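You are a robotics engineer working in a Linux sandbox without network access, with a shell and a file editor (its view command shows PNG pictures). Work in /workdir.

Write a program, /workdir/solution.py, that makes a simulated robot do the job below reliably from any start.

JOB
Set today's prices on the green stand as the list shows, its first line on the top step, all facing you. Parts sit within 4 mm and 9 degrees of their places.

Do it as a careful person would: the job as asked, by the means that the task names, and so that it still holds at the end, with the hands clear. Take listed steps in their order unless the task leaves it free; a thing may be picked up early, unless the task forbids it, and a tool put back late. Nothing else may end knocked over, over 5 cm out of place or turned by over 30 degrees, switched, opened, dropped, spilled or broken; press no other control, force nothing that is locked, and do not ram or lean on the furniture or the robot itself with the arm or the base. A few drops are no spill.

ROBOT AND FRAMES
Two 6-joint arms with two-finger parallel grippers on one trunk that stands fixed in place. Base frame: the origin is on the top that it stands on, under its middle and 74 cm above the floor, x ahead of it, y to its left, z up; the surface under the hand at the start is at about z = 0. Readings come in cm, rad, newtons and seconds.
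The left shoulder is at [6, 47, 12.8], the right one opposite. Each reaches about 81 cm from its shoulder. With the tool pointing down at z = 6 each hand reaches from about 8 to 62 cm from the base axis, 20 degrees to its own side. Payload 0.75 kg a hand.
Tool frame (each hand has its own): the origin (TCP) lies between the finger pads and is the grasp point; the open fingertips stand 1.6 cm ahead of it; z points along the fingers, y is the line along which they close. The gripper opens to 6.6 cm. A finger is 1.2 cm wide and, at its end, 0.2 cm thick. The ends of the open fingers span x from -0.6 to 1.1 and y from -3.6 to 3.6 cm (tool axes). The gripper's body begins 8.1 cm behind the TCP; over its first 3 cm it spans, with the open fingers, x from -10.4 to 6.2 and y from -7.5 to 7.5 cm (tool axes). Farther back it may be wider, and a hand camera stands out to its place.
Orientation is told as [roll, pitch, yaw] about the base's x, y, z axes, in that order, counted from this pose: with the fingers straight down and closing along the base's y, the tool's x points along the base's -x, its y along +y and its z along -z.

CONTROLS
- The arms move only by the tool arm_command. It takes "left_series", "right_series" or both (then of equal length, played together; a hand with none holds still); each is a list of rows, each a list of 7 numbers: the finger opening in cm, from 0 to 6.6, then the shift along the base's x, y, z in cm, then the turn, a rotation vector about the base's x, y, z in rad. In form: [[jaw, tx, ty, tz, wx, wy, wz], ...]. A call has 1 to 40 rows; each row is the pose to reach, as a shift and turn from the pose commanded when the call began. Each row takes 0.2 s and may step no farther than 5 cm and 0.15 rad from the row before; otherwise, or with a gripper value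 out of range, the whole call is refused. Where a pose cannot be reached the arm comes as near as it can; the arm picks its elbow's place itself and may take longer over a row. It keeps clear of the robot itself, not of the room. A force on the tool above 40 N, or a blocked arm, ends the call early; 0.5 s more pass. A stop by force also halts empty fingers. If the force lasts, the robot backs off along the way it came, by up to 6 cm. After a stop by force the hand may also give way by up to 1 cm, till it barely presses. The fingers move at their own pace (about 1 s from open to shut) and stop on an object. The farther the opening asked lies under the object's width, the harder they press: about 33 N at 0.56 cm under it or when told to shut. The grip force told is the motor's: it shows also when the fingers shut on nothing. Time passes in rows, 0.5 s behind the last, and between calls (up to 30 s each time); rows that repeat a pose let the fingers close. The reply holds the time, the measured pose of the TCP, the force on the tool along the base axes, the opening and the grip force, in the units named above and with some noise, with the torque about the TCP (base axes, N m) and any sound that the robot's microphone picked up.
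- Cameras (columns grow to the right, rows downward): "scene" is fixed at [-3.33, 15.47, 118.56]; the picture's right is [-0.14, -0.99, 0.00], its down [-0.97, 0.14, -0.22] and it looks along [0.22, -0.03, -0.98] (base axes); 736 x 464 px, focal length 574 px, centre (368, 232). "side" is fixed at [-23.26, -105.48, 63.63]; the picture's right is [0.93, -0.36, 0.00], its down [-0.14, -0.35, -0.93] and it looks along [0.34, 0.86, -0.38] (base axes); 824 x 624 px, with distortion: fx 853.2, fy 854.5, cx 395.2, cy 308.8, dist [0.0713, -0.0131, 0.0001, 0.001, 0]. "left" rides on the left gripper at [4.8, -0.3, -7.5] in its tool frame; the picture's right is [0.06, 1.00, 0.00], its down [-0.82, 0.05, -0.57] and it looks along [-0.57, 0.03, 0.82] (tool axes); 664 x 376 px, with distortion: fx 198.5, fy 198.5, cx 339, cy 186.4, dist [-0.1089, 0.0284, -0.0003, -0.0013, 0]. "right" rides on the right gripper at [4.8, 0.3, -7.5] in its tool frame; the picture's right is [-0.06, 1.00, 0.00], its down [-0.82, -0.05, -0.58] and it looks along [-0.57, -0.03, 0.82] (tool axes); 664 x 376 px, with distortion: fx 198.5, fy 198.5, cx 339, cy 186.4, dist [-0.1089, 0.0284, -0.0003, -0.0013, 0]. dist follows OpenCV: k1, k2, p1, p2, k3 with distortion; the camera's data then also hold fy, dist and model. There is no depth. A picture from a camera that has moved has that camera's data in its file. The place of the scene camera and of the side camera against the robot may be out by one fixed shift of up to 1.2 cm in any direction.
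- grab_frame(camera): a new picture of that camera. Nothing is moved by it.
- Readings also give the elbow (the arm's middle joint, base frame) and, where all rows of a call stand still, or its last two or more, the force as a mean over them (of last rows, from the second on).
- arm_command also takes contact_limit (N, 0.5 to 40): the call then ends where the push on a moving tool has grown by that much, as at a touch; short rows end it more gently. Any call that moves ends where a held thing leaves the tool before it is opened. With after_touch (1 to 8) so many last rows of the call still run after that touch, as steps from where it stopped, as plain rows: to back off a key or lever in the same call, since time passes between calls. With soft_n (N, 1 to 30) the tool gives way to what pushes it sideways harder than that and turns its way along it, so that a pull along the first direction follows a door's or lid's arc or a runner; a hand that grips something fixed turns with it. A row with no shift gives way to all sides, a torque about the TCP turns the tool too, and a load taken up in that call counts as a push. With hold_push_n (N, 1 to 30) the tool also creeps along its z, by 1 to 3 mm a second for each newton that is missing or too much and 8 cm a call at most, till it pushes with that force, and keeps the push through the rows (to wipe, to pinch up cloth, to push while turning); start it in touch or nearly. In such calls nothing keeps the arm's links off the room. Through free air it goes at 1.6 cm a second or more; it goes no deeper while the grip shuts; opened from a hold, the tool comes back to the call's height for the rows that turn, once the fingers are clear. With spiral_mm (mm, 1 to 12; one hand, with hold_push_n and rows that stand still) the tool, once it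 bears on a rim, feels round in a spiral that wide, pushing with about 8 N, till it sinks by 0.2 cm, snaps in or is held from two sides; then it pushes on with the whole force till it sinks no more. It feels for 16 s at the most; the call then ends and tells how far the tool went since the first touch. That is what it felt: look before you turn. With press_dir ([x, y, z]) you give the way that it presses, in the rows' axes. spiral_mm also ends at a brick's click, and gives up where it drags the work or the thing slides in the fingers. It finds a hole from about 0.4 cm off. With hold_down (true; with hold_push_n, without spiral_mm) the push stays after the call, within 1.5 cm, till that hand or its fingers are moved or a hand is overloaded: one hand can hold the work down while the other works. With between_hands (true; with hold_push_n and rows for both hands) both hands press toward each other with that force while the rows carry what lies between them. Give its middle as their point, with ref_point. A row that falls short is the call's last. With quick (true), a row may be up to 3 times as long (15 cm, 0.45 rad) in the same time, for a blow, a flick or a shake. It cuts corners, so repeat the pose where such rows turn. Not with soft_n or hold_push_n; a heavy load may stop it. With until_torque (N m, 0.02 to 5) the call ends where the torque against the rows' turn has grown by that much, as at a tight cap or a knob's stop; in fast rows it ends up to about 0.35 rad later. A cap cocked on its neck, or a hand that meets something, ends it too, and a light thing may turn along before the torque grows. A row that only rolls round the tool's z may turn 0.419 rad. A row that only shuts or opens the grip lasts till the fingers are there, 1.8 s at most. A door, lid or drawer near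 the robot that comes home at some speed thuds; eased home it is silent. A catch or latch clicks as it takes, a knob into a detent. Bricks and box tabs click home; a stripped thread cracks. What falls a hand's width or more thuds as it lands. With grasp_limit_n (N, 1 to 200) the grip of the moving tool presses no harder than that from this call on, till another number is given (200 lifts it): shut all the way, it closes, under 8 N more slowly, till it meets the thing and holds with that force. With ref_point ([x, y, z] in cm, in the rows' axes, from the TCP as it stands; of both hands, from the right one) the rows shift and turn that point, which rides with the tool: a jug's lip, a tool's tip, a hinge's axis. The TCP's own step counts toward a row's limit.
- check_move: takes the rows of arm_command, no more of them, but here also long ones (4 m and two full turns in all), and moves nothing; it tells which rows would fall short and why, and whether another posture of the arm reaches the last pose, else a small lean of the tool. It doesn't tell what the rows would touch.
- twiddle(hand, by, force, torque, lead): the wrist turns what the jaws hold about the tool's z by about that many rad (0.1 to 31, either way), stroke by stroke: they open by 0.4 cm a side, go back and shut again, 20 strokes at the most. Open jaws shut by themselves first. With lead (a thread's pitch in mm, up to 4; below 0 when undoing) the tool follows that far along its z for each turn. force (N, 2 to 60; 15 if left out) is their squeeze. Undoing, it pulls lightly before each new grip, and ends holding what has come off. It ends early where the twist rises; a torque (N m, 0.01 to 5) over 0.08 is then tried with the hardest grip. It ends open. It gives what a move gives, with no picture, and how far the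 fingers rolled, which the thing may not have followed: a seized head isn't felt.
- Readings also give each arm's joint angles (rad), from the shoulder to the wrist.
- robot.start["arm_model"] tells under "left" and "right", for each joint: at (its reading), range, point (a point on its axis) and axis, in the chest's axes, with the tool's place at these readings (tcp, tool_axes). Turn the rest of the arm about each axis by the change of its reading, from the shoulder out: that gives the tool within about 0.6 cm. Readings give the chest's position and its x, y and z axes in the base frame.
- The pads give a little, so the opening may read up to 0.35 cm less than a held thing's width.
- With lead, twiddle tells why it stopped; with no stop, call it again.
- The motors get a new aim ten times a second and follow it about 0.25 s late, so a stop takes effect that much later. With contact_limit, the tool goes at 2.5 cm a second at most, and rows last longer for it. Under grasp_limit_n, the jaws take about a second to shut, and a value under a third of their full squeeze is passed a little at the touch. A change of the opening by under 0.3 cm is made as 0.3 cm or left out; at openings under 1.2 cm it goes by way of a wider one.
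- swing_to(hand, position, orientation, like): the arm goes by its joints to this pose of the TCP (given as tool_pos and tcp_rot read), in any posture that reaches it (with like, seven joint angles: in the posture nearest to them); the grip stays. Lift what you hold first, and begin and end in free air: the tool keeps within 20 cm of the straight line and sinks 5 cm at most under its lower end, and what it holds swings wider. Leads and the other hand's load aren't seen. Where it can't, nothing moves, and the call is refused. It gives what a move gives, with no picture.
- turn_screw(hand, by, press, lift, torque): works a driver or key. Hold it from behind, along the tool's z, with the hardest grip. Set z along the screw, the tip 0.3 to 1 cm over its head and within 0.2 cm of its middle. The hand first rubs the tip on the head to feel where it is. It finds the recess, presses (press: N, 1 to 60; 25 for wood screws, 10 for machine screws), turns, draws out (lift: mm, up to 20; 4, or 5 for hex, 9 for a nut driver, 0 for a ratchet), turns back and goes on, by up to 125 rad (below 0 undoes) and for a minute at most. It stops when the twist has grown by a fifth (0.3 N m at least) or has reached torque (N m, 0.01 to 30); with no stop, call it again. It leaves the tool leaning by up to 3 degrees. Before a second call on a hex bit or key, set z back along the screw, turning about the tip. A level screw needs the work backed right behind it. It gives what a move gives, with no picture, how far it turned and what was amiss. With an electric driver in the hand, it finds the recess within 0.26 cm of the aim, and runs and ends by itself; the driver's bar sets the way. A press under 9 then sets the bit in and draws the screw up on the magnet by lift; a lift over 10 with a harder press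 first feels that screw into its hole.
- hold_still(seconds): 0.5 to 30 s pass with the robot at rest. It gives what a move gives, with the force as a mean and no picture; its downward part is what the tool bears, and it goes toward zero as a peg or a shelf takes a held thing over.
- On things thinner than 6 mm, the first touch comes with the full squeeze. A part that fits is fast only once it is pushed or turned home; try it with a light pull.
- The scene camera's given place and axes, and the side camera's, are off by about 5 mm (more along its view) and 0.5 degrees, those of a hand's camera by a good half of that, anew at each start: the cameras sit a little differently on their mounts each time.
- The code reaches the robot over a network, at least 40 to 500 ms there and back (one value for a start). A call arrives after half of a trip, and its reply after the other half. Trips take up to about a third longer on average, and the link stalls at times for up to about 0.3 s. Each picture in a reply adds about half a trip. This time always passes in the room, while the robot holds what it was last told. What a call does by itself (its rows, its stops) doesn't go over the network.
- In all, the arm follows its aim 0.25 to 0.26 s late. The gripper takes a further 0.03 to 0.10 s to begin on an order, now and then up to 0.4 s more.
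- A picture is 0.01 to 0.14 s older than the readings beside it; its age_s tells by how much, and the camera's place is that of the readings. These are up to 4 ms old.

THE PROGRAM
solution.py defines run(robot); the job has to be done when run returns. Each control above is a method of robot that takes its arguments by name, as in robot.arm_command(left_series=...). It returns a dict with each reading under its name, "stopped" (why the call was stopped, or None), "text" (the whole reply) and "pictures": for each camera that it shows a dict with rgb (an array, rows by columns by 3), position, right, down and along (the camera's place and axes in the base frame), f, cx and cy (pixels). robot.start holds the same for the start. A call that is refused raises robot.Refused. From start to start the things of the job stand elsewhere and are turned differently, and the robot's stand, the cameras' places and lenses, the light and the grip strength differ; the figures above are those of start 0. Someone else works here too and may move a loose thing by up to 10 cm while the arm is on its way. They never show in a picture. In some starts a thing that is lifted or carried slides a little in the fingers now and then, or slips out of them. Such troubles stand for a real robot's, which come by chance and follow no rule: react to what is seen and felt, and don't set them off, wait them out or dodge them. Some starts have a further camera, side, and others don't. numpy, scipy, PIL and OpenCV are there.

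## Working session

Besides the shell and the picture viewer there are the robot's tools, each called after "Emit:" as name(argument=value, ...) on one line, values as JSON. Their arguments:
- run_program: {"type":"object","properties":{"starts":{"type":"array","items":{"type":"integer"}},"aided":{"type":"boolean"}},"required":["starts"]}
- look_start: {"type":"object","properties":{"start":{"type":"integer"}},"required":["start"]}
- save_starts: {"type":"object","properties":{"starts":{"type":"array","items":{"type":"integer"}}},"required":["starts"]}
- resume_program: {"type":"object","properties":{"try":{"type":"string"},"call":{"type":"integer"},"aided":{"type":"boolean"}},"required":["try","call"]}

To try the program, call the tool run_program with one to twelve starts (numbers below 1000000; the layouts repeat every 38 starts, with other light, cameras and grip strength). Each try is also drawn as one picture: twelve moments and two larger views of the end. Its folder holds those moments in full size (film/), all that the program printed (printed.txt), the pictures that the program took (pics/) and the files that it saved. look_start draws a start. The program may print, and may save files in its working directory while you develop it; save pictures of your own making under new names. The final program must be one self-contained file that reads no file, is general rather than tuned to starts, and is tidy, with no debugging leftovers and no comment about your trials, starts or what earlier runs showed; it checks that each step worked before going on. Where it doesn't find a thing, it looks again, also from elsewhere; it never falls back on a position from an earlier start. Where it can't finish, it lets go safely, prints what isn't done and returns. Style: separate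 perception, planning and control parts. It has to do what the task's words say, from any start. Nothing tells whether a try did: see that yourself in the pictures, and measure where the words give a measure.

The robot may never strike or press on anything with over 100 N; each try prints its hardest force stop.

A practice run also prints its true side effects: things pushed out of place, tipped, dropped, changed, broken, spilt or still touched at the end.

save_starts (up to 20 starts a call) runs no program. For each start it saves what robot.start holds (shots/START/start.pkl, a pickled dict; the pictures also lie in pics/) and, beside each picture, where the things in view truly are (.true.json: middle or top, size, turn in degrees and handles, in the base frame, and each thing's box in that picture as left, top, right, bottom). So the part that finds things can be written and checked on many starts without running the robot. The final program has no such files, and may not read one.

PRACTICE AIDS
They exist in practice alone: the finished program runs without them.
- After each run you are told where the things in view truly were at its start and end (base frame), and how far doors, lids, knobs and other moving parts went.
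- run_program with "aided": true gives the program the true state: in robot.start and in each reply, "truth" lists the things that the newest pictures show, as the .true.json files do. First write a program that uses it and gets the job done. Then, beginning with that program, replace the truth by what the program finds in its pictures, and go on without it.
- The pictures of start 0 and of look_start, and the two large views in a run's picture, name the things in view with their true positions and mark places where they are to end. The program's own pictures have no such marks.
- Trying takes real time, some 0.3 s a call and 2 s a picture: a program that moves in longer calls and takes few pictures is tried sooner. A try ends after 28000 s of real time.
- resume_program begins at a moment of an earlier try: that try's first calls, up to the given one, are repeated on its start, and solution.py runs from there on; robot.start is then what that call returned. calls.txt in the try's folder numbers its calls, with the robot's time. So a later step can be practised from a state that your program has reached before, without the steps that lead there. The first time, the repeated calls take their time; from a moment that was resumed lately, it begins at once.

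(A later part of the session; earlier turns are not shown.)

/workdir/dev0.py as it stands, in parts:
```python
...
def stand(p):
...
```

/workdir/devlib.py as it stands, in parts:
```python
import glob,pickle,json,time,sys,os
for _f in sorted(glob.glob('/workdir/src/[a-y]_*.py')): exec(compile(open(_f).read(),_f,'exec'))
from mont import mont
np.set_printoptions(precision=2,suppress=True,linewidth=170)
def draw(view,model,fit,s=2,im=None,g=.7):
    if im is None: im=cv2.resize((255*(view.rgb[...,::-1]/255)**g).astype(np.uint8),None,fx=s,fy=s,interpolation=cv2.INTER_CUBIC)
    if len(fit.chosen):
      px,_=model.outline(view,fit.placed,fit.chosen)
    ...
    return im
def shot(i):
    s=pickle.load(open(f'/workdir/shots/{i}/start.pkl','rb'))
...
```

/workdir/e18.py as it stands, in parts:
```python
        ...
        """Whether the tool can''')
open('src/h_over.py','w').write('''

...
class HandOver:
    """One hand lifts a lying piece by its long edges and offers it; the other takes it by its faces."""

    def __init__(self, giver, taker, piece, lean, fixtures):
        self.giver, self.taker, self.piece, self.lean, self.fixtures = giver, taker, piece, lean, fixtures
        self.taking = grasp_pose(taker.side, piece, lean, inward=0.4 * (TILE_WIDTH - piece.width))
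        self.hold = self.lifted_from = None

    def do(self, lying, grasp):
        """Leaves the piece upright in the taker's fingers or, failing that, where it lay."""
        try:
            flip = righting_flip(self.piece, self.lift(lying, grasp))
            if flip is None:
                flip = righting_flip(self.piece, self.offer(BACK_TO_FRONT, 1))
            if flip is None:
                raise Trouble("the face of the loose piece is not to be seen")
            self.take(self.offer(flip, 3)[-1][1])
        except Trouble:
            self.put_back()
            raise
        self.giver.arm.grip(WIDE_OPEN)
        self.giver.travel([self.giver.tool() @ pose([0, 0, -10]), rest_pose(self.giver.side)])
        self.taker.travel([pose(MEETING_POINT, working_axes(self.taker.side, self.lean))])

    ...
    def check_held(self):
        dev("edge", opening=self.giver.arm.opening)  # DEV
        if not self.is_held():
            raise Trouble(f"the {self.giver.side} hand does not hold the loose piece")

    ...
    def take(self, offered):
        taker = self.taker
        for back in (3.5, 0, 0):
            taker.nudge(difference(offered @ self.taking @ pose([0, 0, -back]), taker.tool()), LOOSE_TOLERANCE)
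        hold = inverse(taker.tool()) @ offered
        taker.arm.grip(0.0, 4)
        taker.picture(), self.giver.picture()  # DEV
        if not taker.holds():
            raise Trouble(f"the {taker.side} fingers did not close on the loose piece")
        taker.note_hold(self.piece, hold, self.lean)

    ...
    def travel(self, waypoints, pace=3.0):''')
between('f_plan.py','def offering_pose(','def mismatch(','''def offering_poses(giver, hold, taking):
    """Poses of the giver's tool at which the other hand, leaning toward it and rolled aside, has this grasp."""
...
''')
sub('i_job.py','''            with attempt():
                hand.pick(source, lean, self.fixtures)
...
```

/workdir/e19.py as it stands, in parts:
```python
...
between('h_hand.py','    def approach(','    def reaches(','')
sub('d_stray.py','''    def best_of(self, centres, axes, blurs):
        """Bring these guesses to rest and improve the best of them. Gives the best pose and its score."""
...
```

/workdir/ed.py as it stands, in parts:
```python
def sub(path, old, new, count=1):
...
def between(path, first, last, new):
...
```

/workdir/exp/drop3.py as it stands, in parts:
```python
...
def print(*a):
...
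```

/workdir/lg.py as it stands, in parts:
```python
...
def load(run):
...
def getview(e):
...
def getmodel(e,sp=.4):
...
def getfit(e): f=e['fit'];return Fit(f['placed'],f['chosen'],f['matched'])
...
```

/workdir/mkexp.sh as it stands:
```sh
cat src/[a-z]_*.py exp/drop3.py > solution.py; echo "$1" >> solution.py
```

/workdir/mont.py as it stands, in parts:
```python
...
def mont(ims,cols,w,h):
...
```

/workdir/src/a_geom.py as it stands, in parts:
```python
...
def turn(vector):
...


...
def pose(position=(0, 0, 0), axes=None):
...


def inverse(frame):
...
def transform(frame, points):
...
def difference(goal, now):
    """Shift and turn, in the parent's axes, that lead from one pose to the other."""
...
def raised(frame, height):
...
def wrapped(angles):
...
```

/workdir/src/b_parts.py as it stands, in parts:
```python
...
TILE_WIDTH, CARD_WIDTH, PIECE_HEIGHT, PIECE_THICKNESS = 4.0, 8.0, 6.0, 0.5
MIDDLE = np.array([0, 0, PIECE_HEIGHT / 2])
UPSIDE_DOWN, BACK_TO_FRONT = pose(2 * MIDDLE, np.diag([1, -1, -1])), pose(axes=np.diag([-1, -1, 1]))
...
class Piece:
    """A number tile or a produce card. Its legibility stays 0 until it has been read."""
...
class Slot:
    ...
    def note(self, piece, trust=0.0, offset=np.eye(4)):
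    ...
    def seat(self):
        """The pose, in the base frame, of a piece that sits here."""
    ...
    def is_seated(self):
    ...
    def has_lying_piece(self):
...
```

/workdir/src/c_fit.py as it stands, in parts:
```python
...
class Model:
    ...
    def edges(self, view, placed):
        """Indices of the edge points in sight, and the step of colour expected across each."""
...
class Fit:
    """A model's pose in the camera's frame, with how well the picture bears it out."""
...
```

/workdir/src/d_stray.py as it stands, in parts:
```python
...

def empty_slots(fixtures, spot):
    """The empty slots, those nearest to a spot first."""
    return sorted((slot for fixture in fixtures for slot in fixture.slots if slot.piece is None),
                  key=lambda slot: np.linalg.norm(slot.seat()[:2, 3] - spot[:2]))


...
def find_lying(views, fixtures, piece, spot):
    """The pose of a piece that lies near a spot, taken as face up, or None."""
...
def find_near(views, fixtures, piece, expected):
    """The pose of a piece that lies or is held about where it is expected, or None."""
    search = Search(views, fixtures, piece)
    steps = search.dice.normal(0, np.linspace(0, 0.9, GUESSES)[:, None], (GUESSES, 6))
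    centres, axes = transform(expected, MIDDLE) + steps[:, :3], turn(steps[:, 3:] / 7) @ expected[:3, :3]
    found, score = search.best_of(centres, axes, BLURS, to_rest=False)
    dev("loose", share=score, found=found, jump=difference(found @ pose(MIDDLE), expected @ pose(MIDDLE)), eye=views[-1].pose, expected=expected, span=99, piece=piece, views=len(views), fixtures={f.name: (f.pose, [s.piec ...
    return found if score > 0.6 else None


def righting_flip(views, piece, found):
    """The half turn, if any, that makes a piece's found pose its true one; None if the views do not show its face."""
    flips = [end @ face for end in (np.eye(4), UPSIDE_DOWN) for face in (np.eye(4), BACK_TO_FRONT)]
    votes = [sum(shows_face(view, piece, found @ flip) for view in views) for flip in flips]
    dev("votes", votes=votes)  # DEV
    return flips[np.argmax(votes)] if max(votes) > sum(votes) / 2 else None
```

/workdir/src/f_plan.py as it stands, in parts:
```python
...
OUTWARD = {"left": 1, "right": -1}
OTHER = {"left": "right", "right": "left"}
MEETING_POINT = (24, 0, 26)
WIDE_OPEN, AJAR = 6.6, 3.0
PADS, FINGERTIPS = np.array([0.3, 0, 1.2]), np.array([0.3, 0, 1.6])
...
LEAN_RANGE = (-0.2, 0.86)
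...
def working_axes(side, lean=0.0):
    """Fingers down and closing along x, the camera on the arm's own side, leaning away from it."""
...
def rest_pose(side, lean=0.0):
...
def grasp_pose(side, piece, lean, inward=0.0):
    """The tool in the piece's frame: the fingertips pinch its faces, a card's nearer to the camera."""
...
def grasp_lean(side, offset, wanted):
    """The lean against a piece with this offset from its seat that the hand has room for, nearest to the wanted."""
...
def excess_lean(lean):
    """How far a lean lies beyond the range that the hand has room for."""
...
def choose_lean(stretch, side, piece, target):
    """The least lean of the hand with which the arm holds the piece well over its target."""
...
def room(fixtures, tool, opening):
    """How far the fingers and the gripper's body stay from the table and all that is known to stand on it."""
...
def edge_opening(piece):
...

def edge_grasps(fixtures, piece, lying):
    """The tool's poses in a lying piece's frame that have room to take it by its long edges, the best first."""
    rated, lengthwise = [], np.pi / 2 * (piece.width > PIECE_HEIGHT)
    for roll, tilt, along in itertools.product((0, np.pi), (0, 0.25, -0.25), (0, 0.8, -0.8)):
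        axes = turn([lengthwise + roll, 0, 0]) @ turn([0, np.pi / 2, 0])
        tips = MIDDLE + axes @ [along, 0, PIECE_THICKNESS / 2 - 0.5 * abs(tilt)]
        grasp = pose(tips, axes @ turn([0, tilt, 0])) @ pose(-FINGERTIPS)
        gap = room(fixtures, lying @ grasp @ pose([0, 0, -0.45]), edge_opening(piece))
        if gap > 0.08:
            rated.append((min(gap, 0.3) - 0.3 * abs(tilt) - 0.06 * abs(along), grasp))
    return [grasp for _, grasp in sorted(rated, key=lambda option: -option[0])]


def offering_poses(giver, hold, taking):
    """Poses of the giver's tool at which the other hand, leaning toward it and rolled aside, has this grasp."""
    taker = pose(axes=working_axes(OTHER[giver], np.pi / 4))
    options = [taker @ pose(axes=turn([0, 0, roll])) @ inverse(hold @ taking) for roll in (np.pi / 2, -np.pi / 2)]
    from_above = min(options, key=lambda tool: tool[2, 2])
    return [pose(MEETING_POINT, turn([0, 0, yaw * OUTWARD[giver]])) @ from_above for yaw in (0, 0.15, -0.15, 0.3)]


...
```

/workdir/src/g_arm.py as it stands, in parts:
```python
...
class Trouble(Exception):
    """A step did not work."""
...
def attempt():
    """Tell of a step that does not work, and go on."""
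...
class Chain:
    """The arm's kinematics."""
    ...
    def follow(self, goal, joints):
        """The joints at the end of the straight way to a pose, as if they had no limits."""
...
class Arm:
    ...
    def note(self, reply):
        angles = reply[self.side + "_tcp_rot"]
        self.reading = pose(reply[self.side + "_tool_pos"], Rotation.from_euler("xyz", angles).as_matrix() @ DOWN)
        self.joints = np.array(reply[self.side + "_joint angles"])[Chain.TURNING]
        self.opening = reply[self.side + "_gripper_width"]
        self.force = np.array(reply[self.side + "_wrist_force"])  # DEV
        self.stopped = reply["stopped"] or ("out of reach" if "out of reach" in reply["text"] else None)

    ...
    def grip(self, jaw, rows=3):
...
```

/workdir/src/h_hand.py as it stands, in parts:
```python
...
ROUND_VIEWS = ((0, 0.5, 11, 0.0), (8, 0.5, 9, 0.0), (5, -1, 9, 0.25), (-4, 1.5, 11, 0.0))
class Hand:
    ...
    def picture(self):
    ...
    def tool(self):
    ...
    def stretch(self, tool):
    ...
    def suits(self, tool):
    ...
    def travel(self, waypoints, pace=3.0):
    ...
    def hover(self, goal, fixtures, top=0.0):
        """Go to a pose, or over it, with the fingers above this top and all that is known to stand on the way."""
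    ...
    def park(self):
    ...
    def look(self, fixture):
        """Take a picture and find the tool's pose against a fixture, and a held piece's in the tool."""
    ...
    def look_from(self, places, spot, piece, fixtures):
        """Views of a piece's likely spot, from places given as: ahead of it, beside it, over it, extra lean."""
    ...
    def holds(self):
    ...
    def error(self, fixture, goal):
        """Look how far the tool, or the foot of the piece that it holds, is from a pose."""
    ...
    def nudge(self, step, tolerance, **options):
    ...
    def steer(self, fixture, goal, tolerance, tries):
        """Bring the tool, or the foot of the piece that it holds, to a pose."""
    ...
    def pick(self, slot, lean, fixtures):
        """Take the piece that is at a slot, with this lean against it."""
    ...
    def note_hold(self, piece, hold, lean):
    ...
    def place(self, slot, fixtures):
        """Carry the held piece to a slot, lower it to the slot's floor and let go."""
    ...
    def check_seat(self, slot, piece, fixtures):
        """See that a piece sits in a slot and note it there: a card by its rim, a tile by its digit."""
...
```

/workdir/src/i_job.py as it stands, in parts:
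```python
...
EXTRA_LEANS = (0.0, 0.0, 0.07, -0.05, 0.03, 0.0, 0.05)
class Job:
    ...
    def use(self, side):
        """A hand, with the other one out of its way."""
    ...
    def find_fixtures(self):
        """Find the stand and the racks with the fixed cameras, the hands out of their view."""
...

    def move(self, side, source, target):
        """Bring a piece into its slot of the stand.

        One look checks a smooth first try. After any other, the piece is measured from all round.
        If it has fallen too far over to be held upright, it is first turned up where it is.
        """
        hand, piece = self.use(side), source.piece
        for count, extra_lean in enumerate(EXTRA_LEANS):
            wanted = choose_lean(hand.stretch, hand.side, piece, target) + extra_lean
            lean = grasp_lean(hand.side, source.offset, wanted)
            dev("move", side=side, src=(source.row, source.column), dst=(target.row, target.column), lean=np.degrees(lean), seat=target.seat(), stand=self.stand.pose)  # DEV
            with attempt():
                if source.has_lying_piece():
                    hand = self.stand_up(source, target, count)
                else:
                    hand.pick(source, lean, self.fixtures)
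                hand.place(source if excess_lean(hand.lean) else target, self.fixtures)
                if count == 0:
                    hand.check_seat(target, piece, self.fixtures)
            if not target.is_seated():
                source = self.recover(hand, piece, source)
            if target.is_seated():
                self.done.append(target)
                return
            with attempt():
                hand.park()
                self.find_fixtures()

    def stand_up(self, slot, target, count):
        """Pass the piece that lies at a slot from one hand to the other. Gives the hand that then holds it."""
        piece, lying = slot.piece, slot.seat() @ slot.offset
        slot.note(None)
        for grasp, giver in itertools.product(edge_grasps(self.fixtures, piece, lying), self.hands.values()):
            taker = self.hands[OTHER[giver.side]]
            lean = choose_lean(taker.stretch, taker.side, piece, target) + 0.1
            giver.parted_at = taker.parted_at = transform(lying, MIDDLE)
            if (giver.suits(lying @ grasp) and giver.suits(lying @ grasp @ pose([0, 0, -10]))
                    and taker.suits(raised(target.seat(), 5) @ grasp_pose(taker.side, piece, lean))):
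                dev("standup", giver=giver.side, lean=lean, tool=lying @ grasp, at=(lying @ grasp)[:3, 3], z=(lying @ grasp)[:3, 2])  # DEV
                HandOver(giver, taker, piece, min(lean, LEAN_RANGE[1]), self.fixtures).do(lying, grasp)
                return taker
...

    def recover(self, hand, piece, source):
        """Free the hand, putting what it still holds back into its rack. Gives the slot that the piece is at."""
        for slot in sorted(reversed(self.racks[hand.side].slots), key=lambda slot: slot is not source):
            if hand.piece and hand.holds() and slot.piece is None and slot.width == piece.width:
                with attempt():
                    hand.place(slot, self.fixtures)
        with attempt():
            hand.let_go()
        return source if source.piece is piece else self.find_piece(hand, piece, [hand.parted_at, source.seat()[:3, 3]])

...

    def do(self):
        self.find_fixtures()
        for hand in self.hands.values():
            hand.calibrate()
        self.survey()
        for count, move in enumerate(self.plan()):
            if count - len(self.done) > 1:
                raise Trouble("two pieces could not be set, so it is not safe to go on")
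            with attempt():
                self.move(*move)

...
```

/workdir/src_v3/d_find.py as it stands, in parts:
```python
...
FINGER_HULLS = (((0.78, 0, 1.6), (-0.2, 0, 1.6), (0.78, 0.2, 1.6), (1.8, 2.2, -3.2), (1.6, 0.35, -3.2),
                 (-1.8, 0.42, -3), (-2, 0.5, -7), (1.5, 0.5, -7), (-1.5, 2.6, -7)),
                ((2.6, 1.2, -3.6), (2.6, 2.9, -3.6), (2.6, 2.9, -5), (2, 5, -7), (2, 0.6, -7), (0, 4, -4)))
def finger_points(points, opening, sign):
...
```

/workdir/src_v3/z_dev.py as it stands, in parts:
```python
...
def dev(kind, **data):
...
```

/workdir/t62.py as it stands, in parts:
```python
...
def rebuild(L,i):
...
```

View /workdir/v/a.png

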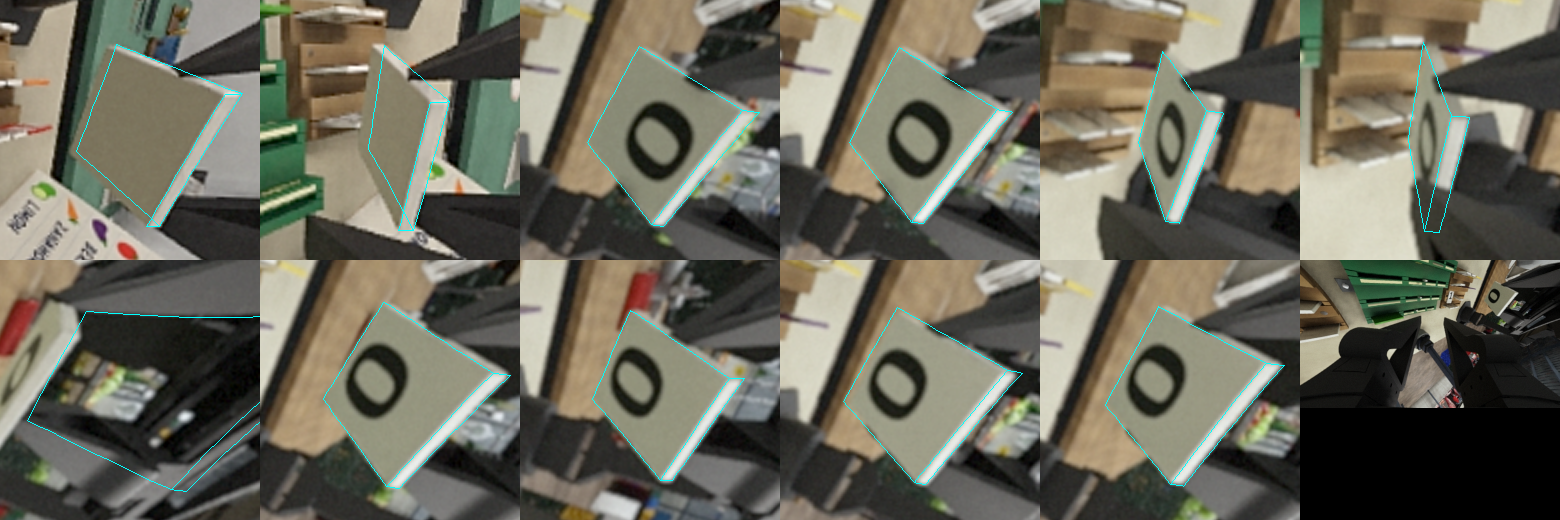

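```bash
cd /workdir && cat > src/h_over.py <<'E'


# =============================================================================
# Control: both hands stand a lying piece up
# =============================================================================

LOOSE_TOLERANCE = np.array([0.12, 0.12, 0.18, 0.03, 0.03, 0.03])
TAKING_STATIONS = (([-2.5, 10, -5], 12), ([-1, 5, -4.5], 5), ([0, 0, -3.5], 2))


class HandOver:
    """One hand lifts a lying piece by its long edges and offers it; the other takes it by its faces."""

    def __init__(self, giver, taker, piece, lean, fixtures):
        self.giver, self.taker, self.piece, self.lean, self.fixtures = giver, taker, piece, lean, fixtures
        self.taking = grasp_pose(taker.side, piece, lean, inward=0.4 * (TILE_WIDTH - piece.width))
        self.stand, self.hold, self.lifted_from = fixtures[0], None, None

    def do(self, views, lying, grasp):
        """Leaves the piece upright in the taker's fingers or, failing that, where it lay."""
        ground = nearest_fixture(self.fixtures, transform(lying, MIDDLE))
        try:
            flip = righting_flip(self.piece, *self.lift(ground, views, lying, grasp))
            if flip is None:
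                flip = righting_flip(self.piece, *self.offer(BACK_TO_FRONT, TAKING_STATIONS[:2]))
            if flip is None:
                raise Trouble("the face of the loose piece is not to be seen")
            self.take(self.offer(flip, TAKING_STATIONS)[1])
        except Trouble:
            self.put_back(ground)
            raise
        self.giver.arm.grip(WIDE_OPEN)
        self.giver.travel([self.giver.tool() @ pose([0, 0, -10]), rest_pose(self.giver.side)])
        self.taker.travel([pose(MEETING_POINT, working_axes(self.taker.side, self.lean))])

    def close_in(self, hand, fixture, views, found, stations):
        """Steer a hand to poses against the piece, measuring that anew from each. Gives the views and its pose."""
        for station, roughness in stations:
            hand.steer(fixture, found @ station, roughness * LOOSE_TOLERANCE, 7)
            views = [*views, hand.look(fixture)[1]]
            found = find_near(views, self.fixtures, self.piece, found)
            if found is None:
                raise Trouble(f"the {hand.side} camera does not find the loose piece")
        return views, found

    def is_held(self):
        return abs(self.giver.arm.opening - self.piece.short_side + 0.1) < 0.3

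    def check_held(self):
        dev("edge", opening=self.giver.arm.opening)  # DEV
        if not self.is_held():
            raise Trouble(f"the {self.giver.side} hand does not hold the loose piece")

    def lift(self, ground, views, lying, grasp):
        """Pick the piece up. Gives the views of it and the pose in which it lay."""
        giver, up = self.giver, lying[2, :3]
        before = grasp @ pose([0, 0, -1])
        self.taker.park()
        giver.arm.jaw = edge_opening(self.piece)
        giver.hover(raised(lying @ before, 5), self.fixtures, lying[2, 3] + PIECE_HEIGHT)
        views, lying = self.close_in(giver, ground, views, lying, [(pose(up * over) @ before, over) for over in (5, 2)])
        giver.steer(ground, lying @ before, LOOSE_TOLERANCE, 7)
        giver.nudge(giver.error(ground, lying @ grasp @ pose([0, 0, 0.1])), LOOSE_TOLERANCE, pace=0.4, free=False)
        giver.arm.grip(0.0, 4)
        self.hold, self.lifted_from = inverse(giver.tool()) @ lying, giver.tool()
        dev("lifted", hold=difference(lying @ grasp, giver.tool()), force=giver.arm.force)  # DEV
        self.check_held()
        giver.nudge([0, 0, 4, 0, 0, 0], LOOSE_TOLERANCE)
        giver.picture()  # DEV
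        return views, lying

    def offer(self, flip, stations):
        """Hold the piece out, its pose taken as flipped so, and bring the taker near. Gives its views and the pose."""
        giver, taker = self.giver, self.taker
        self.hold = self.hold @ flip
        taker.arm.jaw = AJAR
        taker.park()
        options = offering_poses(giver.side, self.hold, self.taking)
        giver.hover(next(filter(giver.suits, options), options[0]), self.fixtures, SWINGING_HEIGHT)
        self.check_held()
        offered, free_side = giver.tool() @ self.hold, [1, np.sign((self.hold @ self.taking)[2, 1]), 1]
        stations = [(self.taking @ pose(np.multiply(shift, free_side)), roughness) for shift, roughness in stations]
        taker.travel([offered @ stations[0][0]])
        return self.close_in(taker, self.stand, [], offered, stations)

    def take(self, offered):
        taker = self.taker
        taker.steer(self.stand, offered @ self.taking, 1.5 * LOOSE_TOLERANCE, 7)
        hold = inverse(taker.tool()) @ offered
        taker.arm.grip(0.0, 4)
        taker.picture(), self.giver.picture()  # DEV
        if not taker.holds():
            raise Trouble(f"the {taker.side} fingers did not close on the loose piece")
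        dev("taken", force=taker.arm.force)  # DEV
        taker.note_hold(self.piece, hold, self.lean)

    def put_back(self, ground):
        """Take both hands away, the giver by way of the place where the piece lay."""
        giver, taker = self.giver, self.taker
        taker.arm.grip(AJAR)
        taker.travel([taker.tool() @ pose([0, 0, -4]), rest_pose(taker.side)])
        if self.is_held():
            with attempt():
                giver.hover(self.lifted_from, self.fixtures, SWINGING_HEIGHT)
                for over in (5, 2, 0.4):
                    giver.steer(ground, raised(self.lifted_from, over), (1 + over) * LOOSE_TOLERANCE, 5)
        giver.arm.grip(edge_opening(self.piece))
        giver.park()
E
cat > e20.py <<'E'
from ed import *
sub('d_stray.py','def righting_flip(views, piece, found):','def righting_flip(piece, views, found):')
sub('d_stray.py','    return found if score > 0.6 else None','''    strayed = np.linalg.norm(transform(found, MIDDLE) - transform(expected, MIDDLE))
    return found if score > 0.45 and strayed < 2.2 else None''')
sub('d_stray.py','def empty_slots(','''def nearest_fixture(fixtures, spot):
    slots = [slot for fixture in fixtures for slot in fixture.slots]
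    return min(slots, key=lambda slot: np.linalg.norm(slot.seat()[:2, 3] - spot[:2])).fixture


def empty_slots(''')
sub('f_plan.py','MEETING_POINT = (24, 0, 26)','MEETING_POINT, SWINGING_HEIGHT = (24, 0, 26), 16')
between('f_plan.py','def edge_grasps(','def offering_poses(','''def edge_grasps(fixtures, piece, lying):
    """The tool's poses in a lying piece's frame that have room to take it by its long edges.

    Those come first that are square to its middle and have the camera look toward the nearest fixture.
    """
    rated, lengthwise = [], np.pi / 2 * (piece.width > PIECE_HEIGHT)
    landmark = transform(inverse(lying), nearest_fixture(fixtures, transform(lying, MIDDLE)).pose[:3, 3]) - MIDDLE
    for roll, tilt, along in itertools.product((0, np.pi), (0, 0.25, -0.25), (0, 0.8, -0.8)):
        axes = turn([lengthwise + roll, 0, 0]) @ turn([0, np.pi / 2, 0])
        tips = MIDDLE + axes @ [along, 0, PIECE_THICKNESS / 2 - 0.5 * abs(tilt)]
        grasp = pose(tips, axes @ turn([0, tilt, 0])) @ pose(-FINGERTIPS)
        gap = min(room(fixtures, lying @ grasp @ pose([0, 0, -back]), edge_opening(piece)) for back in (0.45, 1))
        if gap > 0.08:
            rated.append((0.3 * abs(tilt) + 0.06 * abs(along) + 0.01 * landmark @ axes[:, 0] - min(gap, 0.3), grasp))
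    return [grasp for _, grasp in sorted(rated, key=lambda option: option[0])]


''')
between('i_job.py','    def move(','    def recover(','''    def move(self, side, source, target):
        """Bring a piece into its slot of the stand.

        One look checks a smooth first try. After any other, the piece is measured from all round.
        If it has fallen too far over to be held upright, it is first turned up where it is.
        """
        hand, piece = self.use(side), source.piece
        for count, extra_lean in enumerate(EXTRA_LEANS):
            hand_over = self.plan_hand_over(hand, source, target) if source.has_lying_piece() else None
            dev("move", side=side, src=(source.row, source.column), dst=(target.row, target.column), lean=0, seat=target.seat(), stand=self.stand.pose)  # DEV
            with attempt():
                if hand_over:
                    hand = hand_over.taker
                    hand_over.do()
                else:
                    wanted = choose_lean(hand.stretch, hand.side, piece, target) + extra_lean
                    hand.pick(source, grasp_lean(hand.side, source.offset, wanted), self.fixtures)
                hand.place(source if excess_lean(hand.lean) else target, self.fixtures)
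                if count == 0:
                    hand.check_seat(target, piece, self.fixtures)
            if not target.is_seated():
                source = self.recover(hand, piece, source)
            if target.is_seated():
                self.done.append(target)
                return
            with attempt():
                hand.park()
                self.find_fixtures()

    def plan_hand_over(self, hand, slot, target):
        """Measure the piece that lies at a slot from close by, and choose the hand to lift it and its grasp."""
        piece, spot = slot.piece, transform(slot.seat() @ slot.offset, MIDDLE)
        slot.note(None)
        views = hand.look_from(ROUND_VIEWS, spot, piece, self.fixtures)
        lying = find_lying(views, self.fixtures, piece, spot) if len(views) > 1 else None
        if lying is None:
            raise Trouble("the lost piece is not to be seen")
        for grasp, giver in itertools.product(edge_grasps(self.fixtures, piece, lying), self.hands.values()):
            taker = self.hands[OTHER[giver.side]]
            lean = min(choose_lean(taker.stretch, taker.side, piece, target) + 0.1, LEAN_RANGE[1])
            if (giver.suits(lying @ grasp) and giver.suits(raised(lying @ grasp, 10))
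                    and taker.suits(raised(target.seat(), 5) @ grasp_pose(taker.side, piece, lean))):
                dev("standup", giver=giver.side, lean=lean, tool=lying @ grasp, at=(lying @ grasp)[:3, 3], z=(lying @ grasp)[:3, 2])  # DEV
                taker.parted_at = spot
                return HandOver(giver, taker, piece, self.fixtures, (views, lying, grasp), lean)
        raise Trouble("the lost piece lies where the fingers have no room to take it")

''')
sub('h_over.py','''    def __init__(self, giver, taker, piece, lean, fixtures):
        self.giver, self.taker, self.piece, self.lean, self.fixtures = giver, taker, piece, lean, fixtures
''','''    def __init__(self, giver, taker, piece, fixtures, find, lean):
        self.giver, self.taker, self.piece, self.lean, self.fixtures = giver, taker, piece, lean, fixtures
        self.find = find
''')
sub('h_over.py','''    def do(self, views, lying, grasp):
        """Leaves the piece upright in the taker's fingers or, failing that, where it lay."""
''','''    def do(self):
        """Leaves the piece upright in the taker's fingers or, failing that, where it lay."""
        views, lying, grasp = self.find
''')
E
python e20.py; sh mkexp.sh "FIRST, ONLY, UPS = [0,1,1,2,3,4], None, 2" && python -c "import solution"
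```

```text
(no output)
```

Emit:
run_program(starts=[1,2,3,4,5], aided=true)

```text
start 1: the program ran to its end; ended at 196 s after 117 calls; force stops 0; side effects: none; picture: runs/032_start1/film.png
truly, at the start (base frame, cm): tomato card middle [26.2, 43.5, 5.7], turned -90.0 degrees; number one tile middle [21.0, 36.5, 4.5], turned -90.0 degrees; number two tile middle [15.8, -11.5, 3.3], turned -90.0 degrees; number five tile middle [21.0, 31.5, 4.5], turned -90.0 degrees; aubergine card middle [26.2, -23.5, 5.7], turned -90.0 degrees; number one tile middle [21.0, -11.5, 4.5], turned -90.0 degrees; number four tile middle [15.8, 36.5, 3.3], turned -90.0 degrees; number zero tile middle [15.8, 31.5, 3.3], turned -90.0 degrees; carrot card middle [21.0, 43.5, 4.5], turned -90.0 degrees; number zero tile middle [15.8, -16.5, 3.3], turned -90.0 degrees; number seven tile middle [31.4, -16.5, 6.9], turned -90.0 degrees; number five tile middle [26.2, -11.5, 5.7], turned -90.0 degrees; lime card middle [21.0, -23.5, 4.5], turned -90.0 degrees; number zero tile middle [26.2, -16.5, 5.7], turned -90.0 degrees; number eight tile middle [26.2, 36.5, 5.7], turned -90.0 degrees; number zero tile middle [31.4, -11.5, 6.9], turned -90.0 degrees
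truly, at the end (base frame, cm): tomato card middle [26.2, 43.5, 5.7], turned -90.0 degrees; number one tile middle [21.0, 36.5, 4.5], turned -90.0 degrees; number two tile middle [15.8, -11.5, 3.3], turned -90.0 degrees; number five tile middle [21.0, 31.5, 4.5], turned -90.0 degrees; aubergine card middle [26.2, -23.5, 5.7], turned -90.0 degrees; number one tile middle [21.0, -11.5, 4.5], turned -90.0 degrees; number four tile middle [15.8, 36.5, 3.3], turned -90.0 degrees; number zero tile middle [15.8, 31.5, 3.3], turned -90.0 degrees; carrot card middle [21.0, 43.5, 4.5], turned -90.0 degrees; number zero tile middle [12.4, 3.1, 0.3], turned 180.0 degrees; number seven tile middle [31.4, -16.5, 6.9], turned -90.0 degrees; number five tile middle [26.2, -11.5, 5.7], turned -90.0 degrees; lime card middle [16.2, 18.4, 3.4], turned -90.0 degrees; number zero tile middle [16.2, 10.5, 3.4], turned -90.0 degrees; number eight tile middle [26.2, 36.5, 5.7], turned -90.0 degrees; number zero tile middle [31.4, -11.5, 6.9], turned -90.0 degrees
A step failed: the piece has left the right hand.
A step failed: the right arm was stopped: out of reach.
A step failed: the right arm was stopped: out of reach.
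A step failed: the lost piece lies where the fingers have no room to take it.
cpu 35

start 2: the program ran to its end; ended at 238 s after 138 calls; force stops 0; side effects: none; picture: runs/032_start2/film.png
truly, at the start (base frame, cm): tomato card middle [26.2, 38.5, 5.7], turned -90.0 degrees; number one tile middle [21.0, 31.5, 4.5], turned -90.0 degrees; number two tile middle [15.8, -16.5, 3.3], turned -90.0 degrees; number five tile middle [21.0, 26.5, 4.5], turned -90.0 degrees; aubergine card middle [26.2, -28.5, 5.7], turned -90.0 degrees; number one tile middle [21.0, -16.5, 4.5], turned -90.0 degrees; number four tile middle [15.8, 31.5, 3.3], turned -90.0 degrees; number zero tile middle [15.8, 26.5, 3.3], turned -90.0 degrees; carrot card middle [21.0, 38.5, 4.5], turned -90.0 degrees; number zero tile middle [15.8, -21.5, 3.3], turned -90.0 degrees; number seven tile middle [31.4, -21.5, 6.9], turned -90.0 degrees; number five tile middle [26.2, -16.5, 5.7], turned -90.0 degrees; lime card middle [21.0, -28.5, 4.5], turned -90.0 degrees; number zero tile middle [26.2, -21.5, 5.7], turned -90.0 degrees; number eight tile middle [26.2, 31.5, 5.7], turned -90.0 degrees; number zero tile middle [31.4, -16.5, 6.9], turned -90.0 degrees
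truly, at the end (base frame, cm): tomato card middle [26.2, 38.5, 5.7], turned -90.0 degrees; number one tile middle [21.0, 31.5, 4.5], turned -90.0 degrees; number two tile middle [15.8, -16.5, 3.3], turned -90.0 degrees; number five tile middle [21.0, 26.5, 4.5], turned -90.0 degrees; aubergine card middle [26.2, -28.5, 5.7], turned -90.0 degrees; number one tile middle [21.0, -16.5, 4.5], turned -90.0 degrees; number four tile middle [15.8, 31.5, 3.3], turned -90.0 degrees; number zero tile middle [15.8, 26.5, 3.3], turned -90.0 degrees; carrot card middle [21.0, 38.5, 4.5], turned -90.0 degrees; number zero tile middle [15.8, -21.5, 3.3], turned -90.0 degrees; number seven tile middle [31.4, -21.5, 6.9], turned -90.0 degrees; number five tile middle [26.2, -16.5, 5.7], turned -90.0 degrees; lime card middle [16.2, 13.6, 3.4], turned -90.0 degrees; number zero tile middle [25.5, -19.0, 6.8], turned -92.0 degrees; number eight tile middle [26.2, 31.5, 5.7], turned -90.0 degrees; number zero tile middle [31.4, -16.5, 6.9], turned -90.0 degrees
A step failed: the piece has left the right hand.
A step failed: the piece has left the right hand.
A step failed: the lost piece is not to be seen.
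cpu 63

start 3: the program ran to its end; ended at 301 s after 159 calls; force stops 0; side effects: none; picture: runs/032_start3/film.png
truly, at the start (base frame, cm): tomato card middle [26.2, 38.5, 5.7], turned -90.0 degrees; number one tile middle [21.0, 31.5, 4.5], turned -90.0 degrees; number two tile middle [15.8, -16.5, 3.3], turned -90.0 degrees; number five tile middle [21.0, 26.5, 4.5], turned -90.0 degrees; aubergine card middle [26.2, -28.5, 5.7], turned -90.0 degrees; number one tile middle [21.0, -16.5, 4.5], turned -90.0 degrees; number four tile middle [15.8, 31.5, 3.3], turned -90.0 degrees; number zero tile middle [15.8, 26.5, 3.3], turned -90.0 degrees; carrot card middle [21.0, 38.5, 4.5], turned -90.0 degrees; number zero tile middle [15.8, -21.5, 3.3], turned -90.0 degrees; number seven tile middle [31.4, -21.5, 6.9], turned -90.0 degrees; number five tile middle [26.2, -16.5, 5.7], turned -90.0 degrees; lime card middle [21.0, -28.5, 4.5], turned -90.0 degrees; number zero tile middle [26.2, -21.5, 5.7], turned -90.0 degrees; number eight tile middle [26.2, 31.5, 5.7], turned -90.0 degrees; number zero tile middle [31.4, -16.5, 6.9], turned -90.0 degrees
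truly, at the end (base frame, cm): tomato card middle [26.2, 38.5, 5.7], turned -90.0 degrees; number one tile middle [21.0, 31.5, 4.5], turned -90.0 degrees; number two tile middle [15.4, -16.5, 3.3], turned -90.0 degrees; number five tile middle [21.0, 26.5, 4.5], turned -90.0 degrees; aubergine card middle [26.2, -28.5, 5.7], turned -90.0 degrees; number one tile middle [21.0, -16.5, 4.5], turned -90.0 degrees; number four tile middle [15.8, 31.5, 3.3], turned -90.0 degrees; number zero tile middle [15.8, 26.5, 3.3], turned -90.0 degrees; carrot card middle [21.0, 38.5, 4.5], turned -90.0 degrees; number zero tile middle [12.6, -9.9, 0.3], turned 31.0 degrees; number seven tile middle [31.4, -21.5, 6.9], turned -90.0 degrees; number five tile middle [26.2, -16.5, 5.7], turned -90.0 degrees; lime card middle [16.2, 13.6, 3.4], turned -90.0 degrees; number zero tile middle [16.2, 5.5, 3.4], turned -90.0 degrees; number eight tile middle [16.2, -0.1, 3.4], turned -90.0 degrees; number zero tile middle [31.4, -16.5, 6.9], turned -90.0 degrees
A step failed: the piece has left the right hand.
A step failed: the lost piece lies where the fingers have no room to take it.
cpu 42

start 4: the program ran to its end; ended at 506 s after 239 calls; force stops 0; side effects: none; picture: runs/032_start4/film.png
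truly, at the start (base frame, cm): tomato card middle [26.2, 38.5, 5.7], turned -90.0 degrees; number one tile middle [21.0, 31.5, 4.5], turned -90.0 degrees; number two tile middle [15.8, -16.5, 3.3], turned -90.0 degrees; number five tile middle [21.0, 26.5, 4.5], turned -90.0 degrees; aubergine card middle [26.2, -28.5, 5.7], turned -90.0 degrees; number one tile middle [21.0, -16.5, 4.5], turned -90.0 degrees; number four tile middle [15.8, 31.5, 3.3], turned -90.0 degrees; number zero tile middle [15.8, 26.5, 3.3], turned -90.0 degrees; carrot card middle [21.0, 38.5, 4.5], turned -90.0 degrees; number zero tile middle [15.8, -21.5, 3.3], turned -90.0 degrees; number seven tile middle [31.4, -21.5, 6.9], turned -90.0 degrees; number five tile middle [26.2, -16.5, 5.7], turned -90.0 degrees; lime card middle [21.0, -28.5, 4.5], turned -90.0 degrees; number zero tile middle [26.2, -21.5, 5.7], turned -90.0 degrees; number eight tile middle [26.2, 31.5, 5.7], turned -90.0 degrees; number zero tile middle [31.4, -16.5, 6.9], turned -90.0 degrees
truly, at the end (base frame, cm): tomato card middle [26.2, 38.5, 5.7], turned -90.0 degrees; number one tile middle [21.0, 31.5, 4.5], turned -90.0 degrees; number two tile middle [15.8, -16.5, 3.3], turned -90.0 degrees; number five tile middle [21.0, 26.5, 4.5], turned -90.0 degrees; aubergine card middle [26.6, -28.6, 5.7], turned -90.0 degrees; number one tile middle [21.0, -16.5, 4.5], turned -90.0 degrees; number four tile middle [15.8, 31.5, 3.3], turned -90.0 degrees; number zero tile middle [15.8, 26.5, 3.3], turned -90.0 degrees; carrot card middle [21.0, 38.5, 4.5], turned -90.0 degrees; number zero tile middle [15.8, -21.5, 3.3], turned -90.0 degrees; number seven tile middle [31.4, -21.5, 6.9], turned -90.0 degrees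; number five tile middle [26.2, -16.5, 5.7], turned -90.0 degrees; lime card middle [16.2, 13.4, 3.4], turned -91.0 degrees; number zero tile middle [16.2, 5.6, 3.4], turned -90.0 degrees; number eight tile middle [24.9, 27.4, 6.8], turned -90.0 degrees; number zero tile middle [31.4, -16.5, 6.9], turned -90.0 degrees
A step failed: the piece has left the right hand.
A step failed: the piece has left the right hand.
A step failed: the piece has left the left hand.
A step failed: the lost piece is not to be seen.
cpu 104

start 5: the program ran to its end; ended at 976 s after 477 calls; force stops 0; side effects: none; picture: runs/032_start5/film.png
truly, at the start (base frame, cm): tomato card middle [26.2, 38.5, 5.7], turned -90.0 degrees; number one tile middle [21.0, 31.5, 4.5], turned -90.0 degrees; number two tile middle [15.8, -16.5, 3.3], turned -90.0 degrees; number five tile middle [21.0, 26.5, 4.5], turned -90.0 degrees; aubergine card middle [26.2, -28.5, 5.7], turned -90.0 degrees; number one tile middle [21.0, -16.5, 4.5], turned -90.0 degrees; number four tile middle [15.8, 31.5, 3.3], turned -90.0 degrees; number zero tile middle [15.8, 26.5, 3.3], turned -90.0 degrees; carrot card middle [21.0, 38.5, 4.5], turned -90.0 degrees; number zero tile middle [15.8, -21.5, 3.3], turned -90.0 degrees; number seven tile middle [31.4, -21.5, 6.9], turned -90.0 degrees; number five tile middle [26.2, -16.5, 5.7], turned -90.0 degrees; lime card middle [21.0, -28.5, 4.5], turned -90.0 degrees; number zero tile middle [26.2, -21.5, 5.7], turned -90.0 degrees; number eight tile middle [26.2, 31.5, 5.7], turned -90.0 degrees; number zero tile middle [31.4, -16.5, 6.9], turned -90.0 degrees
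truly, at the end (base frame, cm): tomato card middle [26.2, 38.5, 5.7], turned -90.0 degrees; number one tile middle [21.0, 31.7, 4.5], turned -90.0 degrees; number two tile middle [15.8, -16.5, 3.3], turned -90.0 degrees; number five tile middle [21.4, -5.3, 5.6], turned -90.0 degrees; aubergine card middle [26.2, -28.5, 5.7], turned -90.0 degrees; number one tile middle [21.0, -16.5, 4.5], turned -90.0 degrees; number four tile middle [15.8, 31.5, 3.3], turned -90.0 degrees; number zero tile middle [21.3, 5.4, 5.6], turned -90.0 degrees; carrot card middle [21.0, 38.5, 4.5], turned -90.0 degrees; number zero tile middle [16.3, -5.2, 3.4], turned -90.0 degrees; number seven tile middle [21.4, -0.1, 5.6], turned -90.0 degrees; number five tile middle [26.2, -16.5, 5.7], turned -90.0 degrees; lime card middle [16.2, 13.5, 3.4], turned -90.0 degrees; number zero tile middle [16.2, 5.5, 3.4], turned -90.0 degrees; number eight tile middle [16.1, 0.0, 3.4], turned -90.0 degrees; number zero tile middle [31.8, -16.5, 6.9], turned -90.0 degrees
A step failed: the piece has left the left hand.
A step failed: the piece has left the right hand.
A step failed: the right camera does not find the right rack.
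A step failed: the piece has left the left hand.
cpu 171
```

```bash
cd /workdir && python lo.py 032
```

```text
032_start1 seated1 seated1 
 DROP [piece has left the right hand] L0.91 [right arm was stopped: out of reach] [right arm was stopped: out of reach] L0.97 [lost piece lies where the fingers have n]
032_start2 
 DROP [piece has left the right hand] L0.59 S0.82 S0.83 
 DROP [piece has left the right hand] L0.61 L0.60 L0.70 [lost piece is not to be seen]
032_start3 seated1 seated1 seated1 
 DROP [piece has left the right hand] L1.09 L1.08 [lost piece lies where the fingers have n]
032_start4 
 DROP [piece has left the right hand] L0.65 L0.94 L0.94 
  up@132 r [ 21. -27.   6.] z[ 0.4 -0.3 -0.8] 143:0.94/0.0 150:0.95/0.0 e5.9 e5.9 190:0.86/0.2 197:0.81/0.1 204:0.73/0.3 TAKEN@214 S0.84 
 DROP [piece has left the right hand] L0.62 S0.92 S0.85 
 DROP [piece has left the left hand] L0.66 L0.66 L0.68 [lost piece is not to be seen]
032_start5 seated1 seated1 seated1 seated1 
 DROP [piece has left the left hand] L0.56 S0.93 S0.83 
 DROP [piece has left the right hand] L0.69 L0.92 L1.02 
  up@660 r [ 38. -15.   2.] z[-0.2  0.  -1. ] 671:0.99/0.0 [right camera does not find the right rac] L1.02 L1.03 
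  up@728 r [ 37. -14.   2.] z[-0. -0. -1.] 740:0.97/0.1 747:0.94/0.0 e3.9 e3.9 805:0.86/1.0 812:0.79/0.4 e3.9 829:0.85/0.9 836:0.77/0.3 843:0.69/0.1 TAKEN@853 S0.84 
 DROP [piece has left the left hand] L0.65 L0.70 L0.85 L0.82 
  up@1019 l [18. 22.  4.] z[-0.   0.4 -0.9] 1030:0.84/0.7 1037:0.76/0.6 e3.9 e3.9 1090:0.69/0.7 1097:0.66/0.0 1104:0.64/0.1 TAKEN@1114 S0.85
```

```bash
cd /workdir && cat > t92.py <<'E'
from t62 import *
for run in sys.argv[1:]:
    L=load(run);j=max(j for j,(k,e) in enumerate(L) if k=='lying');e=L[j][1];fx,views=rebuild(L,j);p=e['piece'];piece=Piece(p['width'],p['colour'],p['digit'])
    g=edge_grasps(fx,piece,e['found']);print(run,e['centre'],e['found'][:3,2],len(g))
    s=L[0][1]['reply']
    for x in g[:4]:
        for side in OUTWARD:
            c=Chain(s,side);q=np.array(s[side+'_joint angles'])[Chain.TURNING];T=e['found']@x
            print('  ',side,c.suits(T,q),np.degrees(wrapped(c.follow(T,q))).round(),round(c.stretch(T),1))
E
python t92.py 032_start1 032_start3; cat slipout.py | head -30; timeout 500 python slipout.py 2>&1 | cut -c1-220 | tail -30
```

```text
032_start1 [12.62  3.11  0.22] [-0.    1.    0.01] 0
032_start3 [ 11.65 -11.53   0.28] [ 0.51 -0.86  0.04] 0
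from lg import *
for r in sys.argv[1:]:
    L=load(r);i=[i for i,(k,e) in enumerate(L) if k=='trouble'][0];n=0
    for j,(k,e) in enumerate(L[:i+25]):
        if k=='move': n+=1;mv=e
        if j<i-9: continue
        if k=='arm_command':
            rp=e['reply'];s=mv['side'];print(j,'move#',n,rp['time_s'],rp[s+'_tool_pos'],rp[s+'_gripper_width'],rp[s+'_finger_force'],rp[s+'_wrist_force'],len(list(e['args'].values())[0]))
            if rp['stopped']: print(np.round(list(e['args'].values())[0],2)[:,:4].tolist());print(rp['text'][:300]); print([l for l in rp['text'].split('\n') if 'sound' in l])
        elif k in('rack','trouble','move'): print(j,k,line(k,e))
        elif k=='grab_frame': print(j,k,e['args'])
```

```bash
cd /workdir && cat > t93.py <<'E'
from devlib import *
from scipy.optimize import nnls
def dist(A,B):
    M=np.vstack([np.hstack([A.T,-B.T]),100*np.r_[np.ones(len(A)),np.zeros(len(B))],100*np.r_[np.zeros(len(A)),np.ones(len(B))]])
    return nnls(M,np.r_[0,0,0,100,100])[1]
def hulls(T,o): return [transform(T,finger_points(h,o,s)) for h in FINGER_HULLS for s in (-1,1)]
for w,span,lean,inw,op in ((4,4,.2,0,3),(4,4,.6,0,3),(4,4,.8,0,3),(4,4,.8,0,2),(8,6,.3,-1.6,3),(8,6,.3,-1.6,2),(8,6,.6,-1.3,2),(8,6,.8,-1.3,2),(4,6,.8,-1.3,3),(4,6,.8,-1.3,2),(4,6,.8,-1.0,2),(4,6,.6,-1.3,2)):
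    piece=Piece(w);tk=grasp_pose('left',piece,lean,inw);out=[]
    for tilt,along in itertools.product((0,.25),(0,.8)):
        ds=[]
        for roll,st,sa,face in itertools.product((0,np.pi),(1,-1),(1,-1),(np.eye(4),BACK_TO_FRONT)):
            axes=turn([np.pi/2*(span==6)+roll,0,0])@turn([0,np.pi/2,0]);tips=MIDDLE+axes@[sa*along,0,.25]
            g=face@pose(tips,axes@turn([0,st*tilt,0]))@pose(-FINGERTIPS)
            ds.append(min(dist(a,b) for a in hulls(g,span) for back in (0,1.5,3.5) for b in hulls(tk@pose([0,0,-back]),op)))
        out.append('t%.2f a%.1f: %.2f..%.2f'%(tilt,along,min(ds),max(ds)))
    print(w,span,lean,inw,op,' | '.join(out))
E
python t93.py
```

```text
4 4 0.2 0 3 t0.00 a0.0: 1.42..1.56 | t0.00 a0.8: 1.08..1.81 | t0.25 a0.0: 1.02..1.64 | t0.25 a0.8: 0.64..2.06
4 4 0.6 0 3 t0.00 a0.0: 0.93..1.30 | t0.00 a0.8: 0.32..1.89 | t0.25 a0.0: 0.15..1.72 | t0.25 a0.8: 0.00..2.27
4 4 0.8 0 3 t0.00 a0.0: 0.63..1.06 | t0.00 a0.8: 0.00..1.77 | t0.25 a0.0: 0.00..1.62 | t0.25 a0.8: 0.00..2.27
4 4 0.8 0 2 t0.00 a0.0: 0.76..1.14 | t0.00 a0.8: 0.07..1.83 | t0.25 a0.0: 0.03..1.57 | t0.25 a0.8: 0.00..2.22
8 6 0.3 -1.6 3 t0.00 a0.0: 0.90..1.16 | t0.00 a0.8: 0.15..1.94 | t0.25 a0.0: 0.23..1.71 | t0.25 a0.8: 0.00..2.51
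8 6 0.3 -1.6 2 t0.00 a0.0: 1.07..1.27 | t0.00 a0.8: 0.31..2.05 | t0.25 a0.0: 0.42..1.70 | t0.25 a0.8: 0.00..2.50
8 6 0.6 -1.3 2 t0.00 a0.0: 1.25..1.55 | t0.00 a0.8: 0.51..2.31 | t0.25 a0.0: 0.71..1.89 | t0.25 a0.8: 0.04..2.66
8 6 0.8 -1.3 2 t0.00 a0.0: 1.44..1.70 | t0.00 a0.8: 0.75..2.42 | t0.25 a0.0: 0.93..2.00 | t0.25 a0.8: 0.29..2.71
4 6 0.8 -1.3 3 t0.00 a0.0: 0.26..0.57 | t0.00 a0.8: 0.00..1.29 | t0.25 a0.0: 0.00..0.99 | t0.25 a0.8: 0.00..1.70
4 6 0.8 -1.3 2 t0.00 a0.0: 0.40..0.63 | t0.00 a0.8: 0.00..1.35 | t0.25 a0.0: 0.00..0.94 | t0.25 a0.8: 0.00..1.65
4 6 0.8 -1.0 2 t0.00 a0.0: 0.14..0.37 | t0.00 a0.8: 0.00..1.08 | t0.25 a0.0: 0.00..0.67 | t0.25 a0.8: 0.00..1.38
4 6 0.6 -1.3 2 t0.00 a0.0: 0.14..0.40 | t0.00 a0.8: 0.00..1.17 | t0.25 a0.0: 0.00..0.74 | t0.25 a0.8: 0.00..1.51
```

```bash
cd /workdir && cat > t94.py <<'E'
from t62 import *
ims=[]
for run in sys.argv[1:]:
    L=load(run)
    for i,(k,e) in enumerate(L):
        if k=='taken':
            for j in (i-2,i-1): ims.append(draw(getview(L[j][1]),None,Fit(None),2)[60:480,480:880])
            print(run,i,e['force'],[np.round(x['step']*[1,1,57],2).tolist()+[x['corners']] for kk,x in L[i:i+25] if kk=='held'][:3])
cv2.imwrite('v/a.png',mont(ims,min(6,len(ims)),260,273))
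E
python t94.py 032_start4 032_start5
```

```text
032_start4 214 [-2.   4.5  0. ] [[-0.12, 0.44, 1.64, 3], [-0.13, 0.42, 1.77, 3], [-0.15, 0.4, 1.85, 3]]
032_start5 853 [-2.6  3.6  0.6] [[-0.04, 0.01, -0.1, 3], [-0.04, 0.01, -0.05, 1], [-0.06, 0.01, -0.14, 3]]
032_start5 1114 [-1.1 -2.3 -0.7] [[0.04, 0.02, 0.0, 3], [0.06, 0.02, 0.01, 3], [0.06, 0.02, -0.0, 2]]
```

View /workdir/v/a.png

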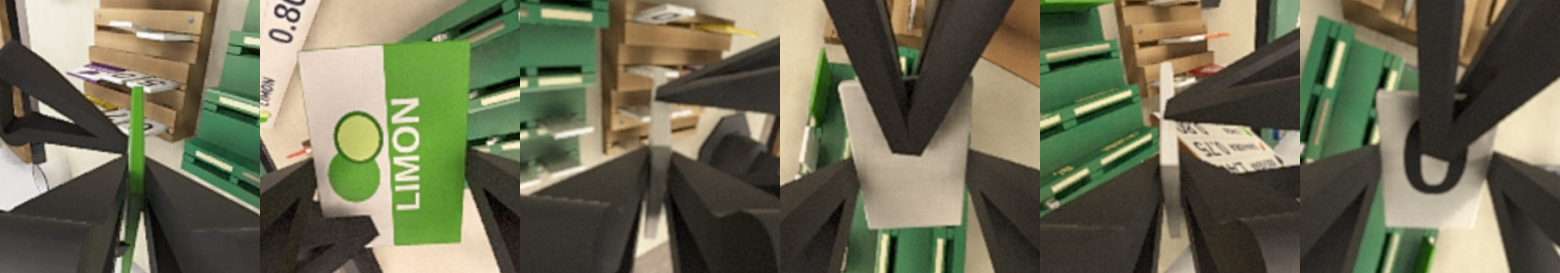

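```bash
cd /workdir && python lg.py 032_start5 660 682 look steer trouble; cat > t95.py <<'E'
from t62 import *
ims=[]
for a in sys.argv[1:]:
    r,i=a.split(':');L=load(r);i=int(i)
    if i<0: i=[j for j,(k,e) in enumerate(L) if k=='look'][i]
    k,e=L[i];v=getview(e);ims.append(cv2.resize(draw(v,getmodel(e),getfit(e),2) if k=='look' else draw(v,None,Fit(None),2),(531,301),interpolation=cv2.INTER_AREA))
cv2.imwrite('v/a.png',mont(ims,min(3,len(ims)),531,301))
E
python t95.py 032_start5:669 032_start5:677 032_start2:-4 032_start2:-3 032_start4:-4 032_start4:-3
```

```text
664 look r right r n152 0.82 jump[ 0.24 -0.00  0.21 |  0.1  -0.4  -0.2] sp56
665 steer [-0.24 -0.03 -6.58 | -1.1  -1.5   0.4]
669 look r right r n98 0.75 jump[-0.25 -0.01  0.44 |  0.1  -3.0  -0.6] sp24
670 steer [ 0.24 -0.01 -0.70 | -1.8   5.3   1.0]
672 steer [ 0.35 -0.02 -3.69 | -1.8   6.6   1.0]
676 look r right r n37 0.88 jump[ 0.52  0.05 -0.27 | -0.0   2.7   0.2] sp24
678 look r right r n159 0.73 jump[-3.68  0.81 -0.52 | -0.2   5.1   7.5] sp56
679 steer [ 4.02 -0.59  1.78 |  1.2  -6.0  -7.6]
```

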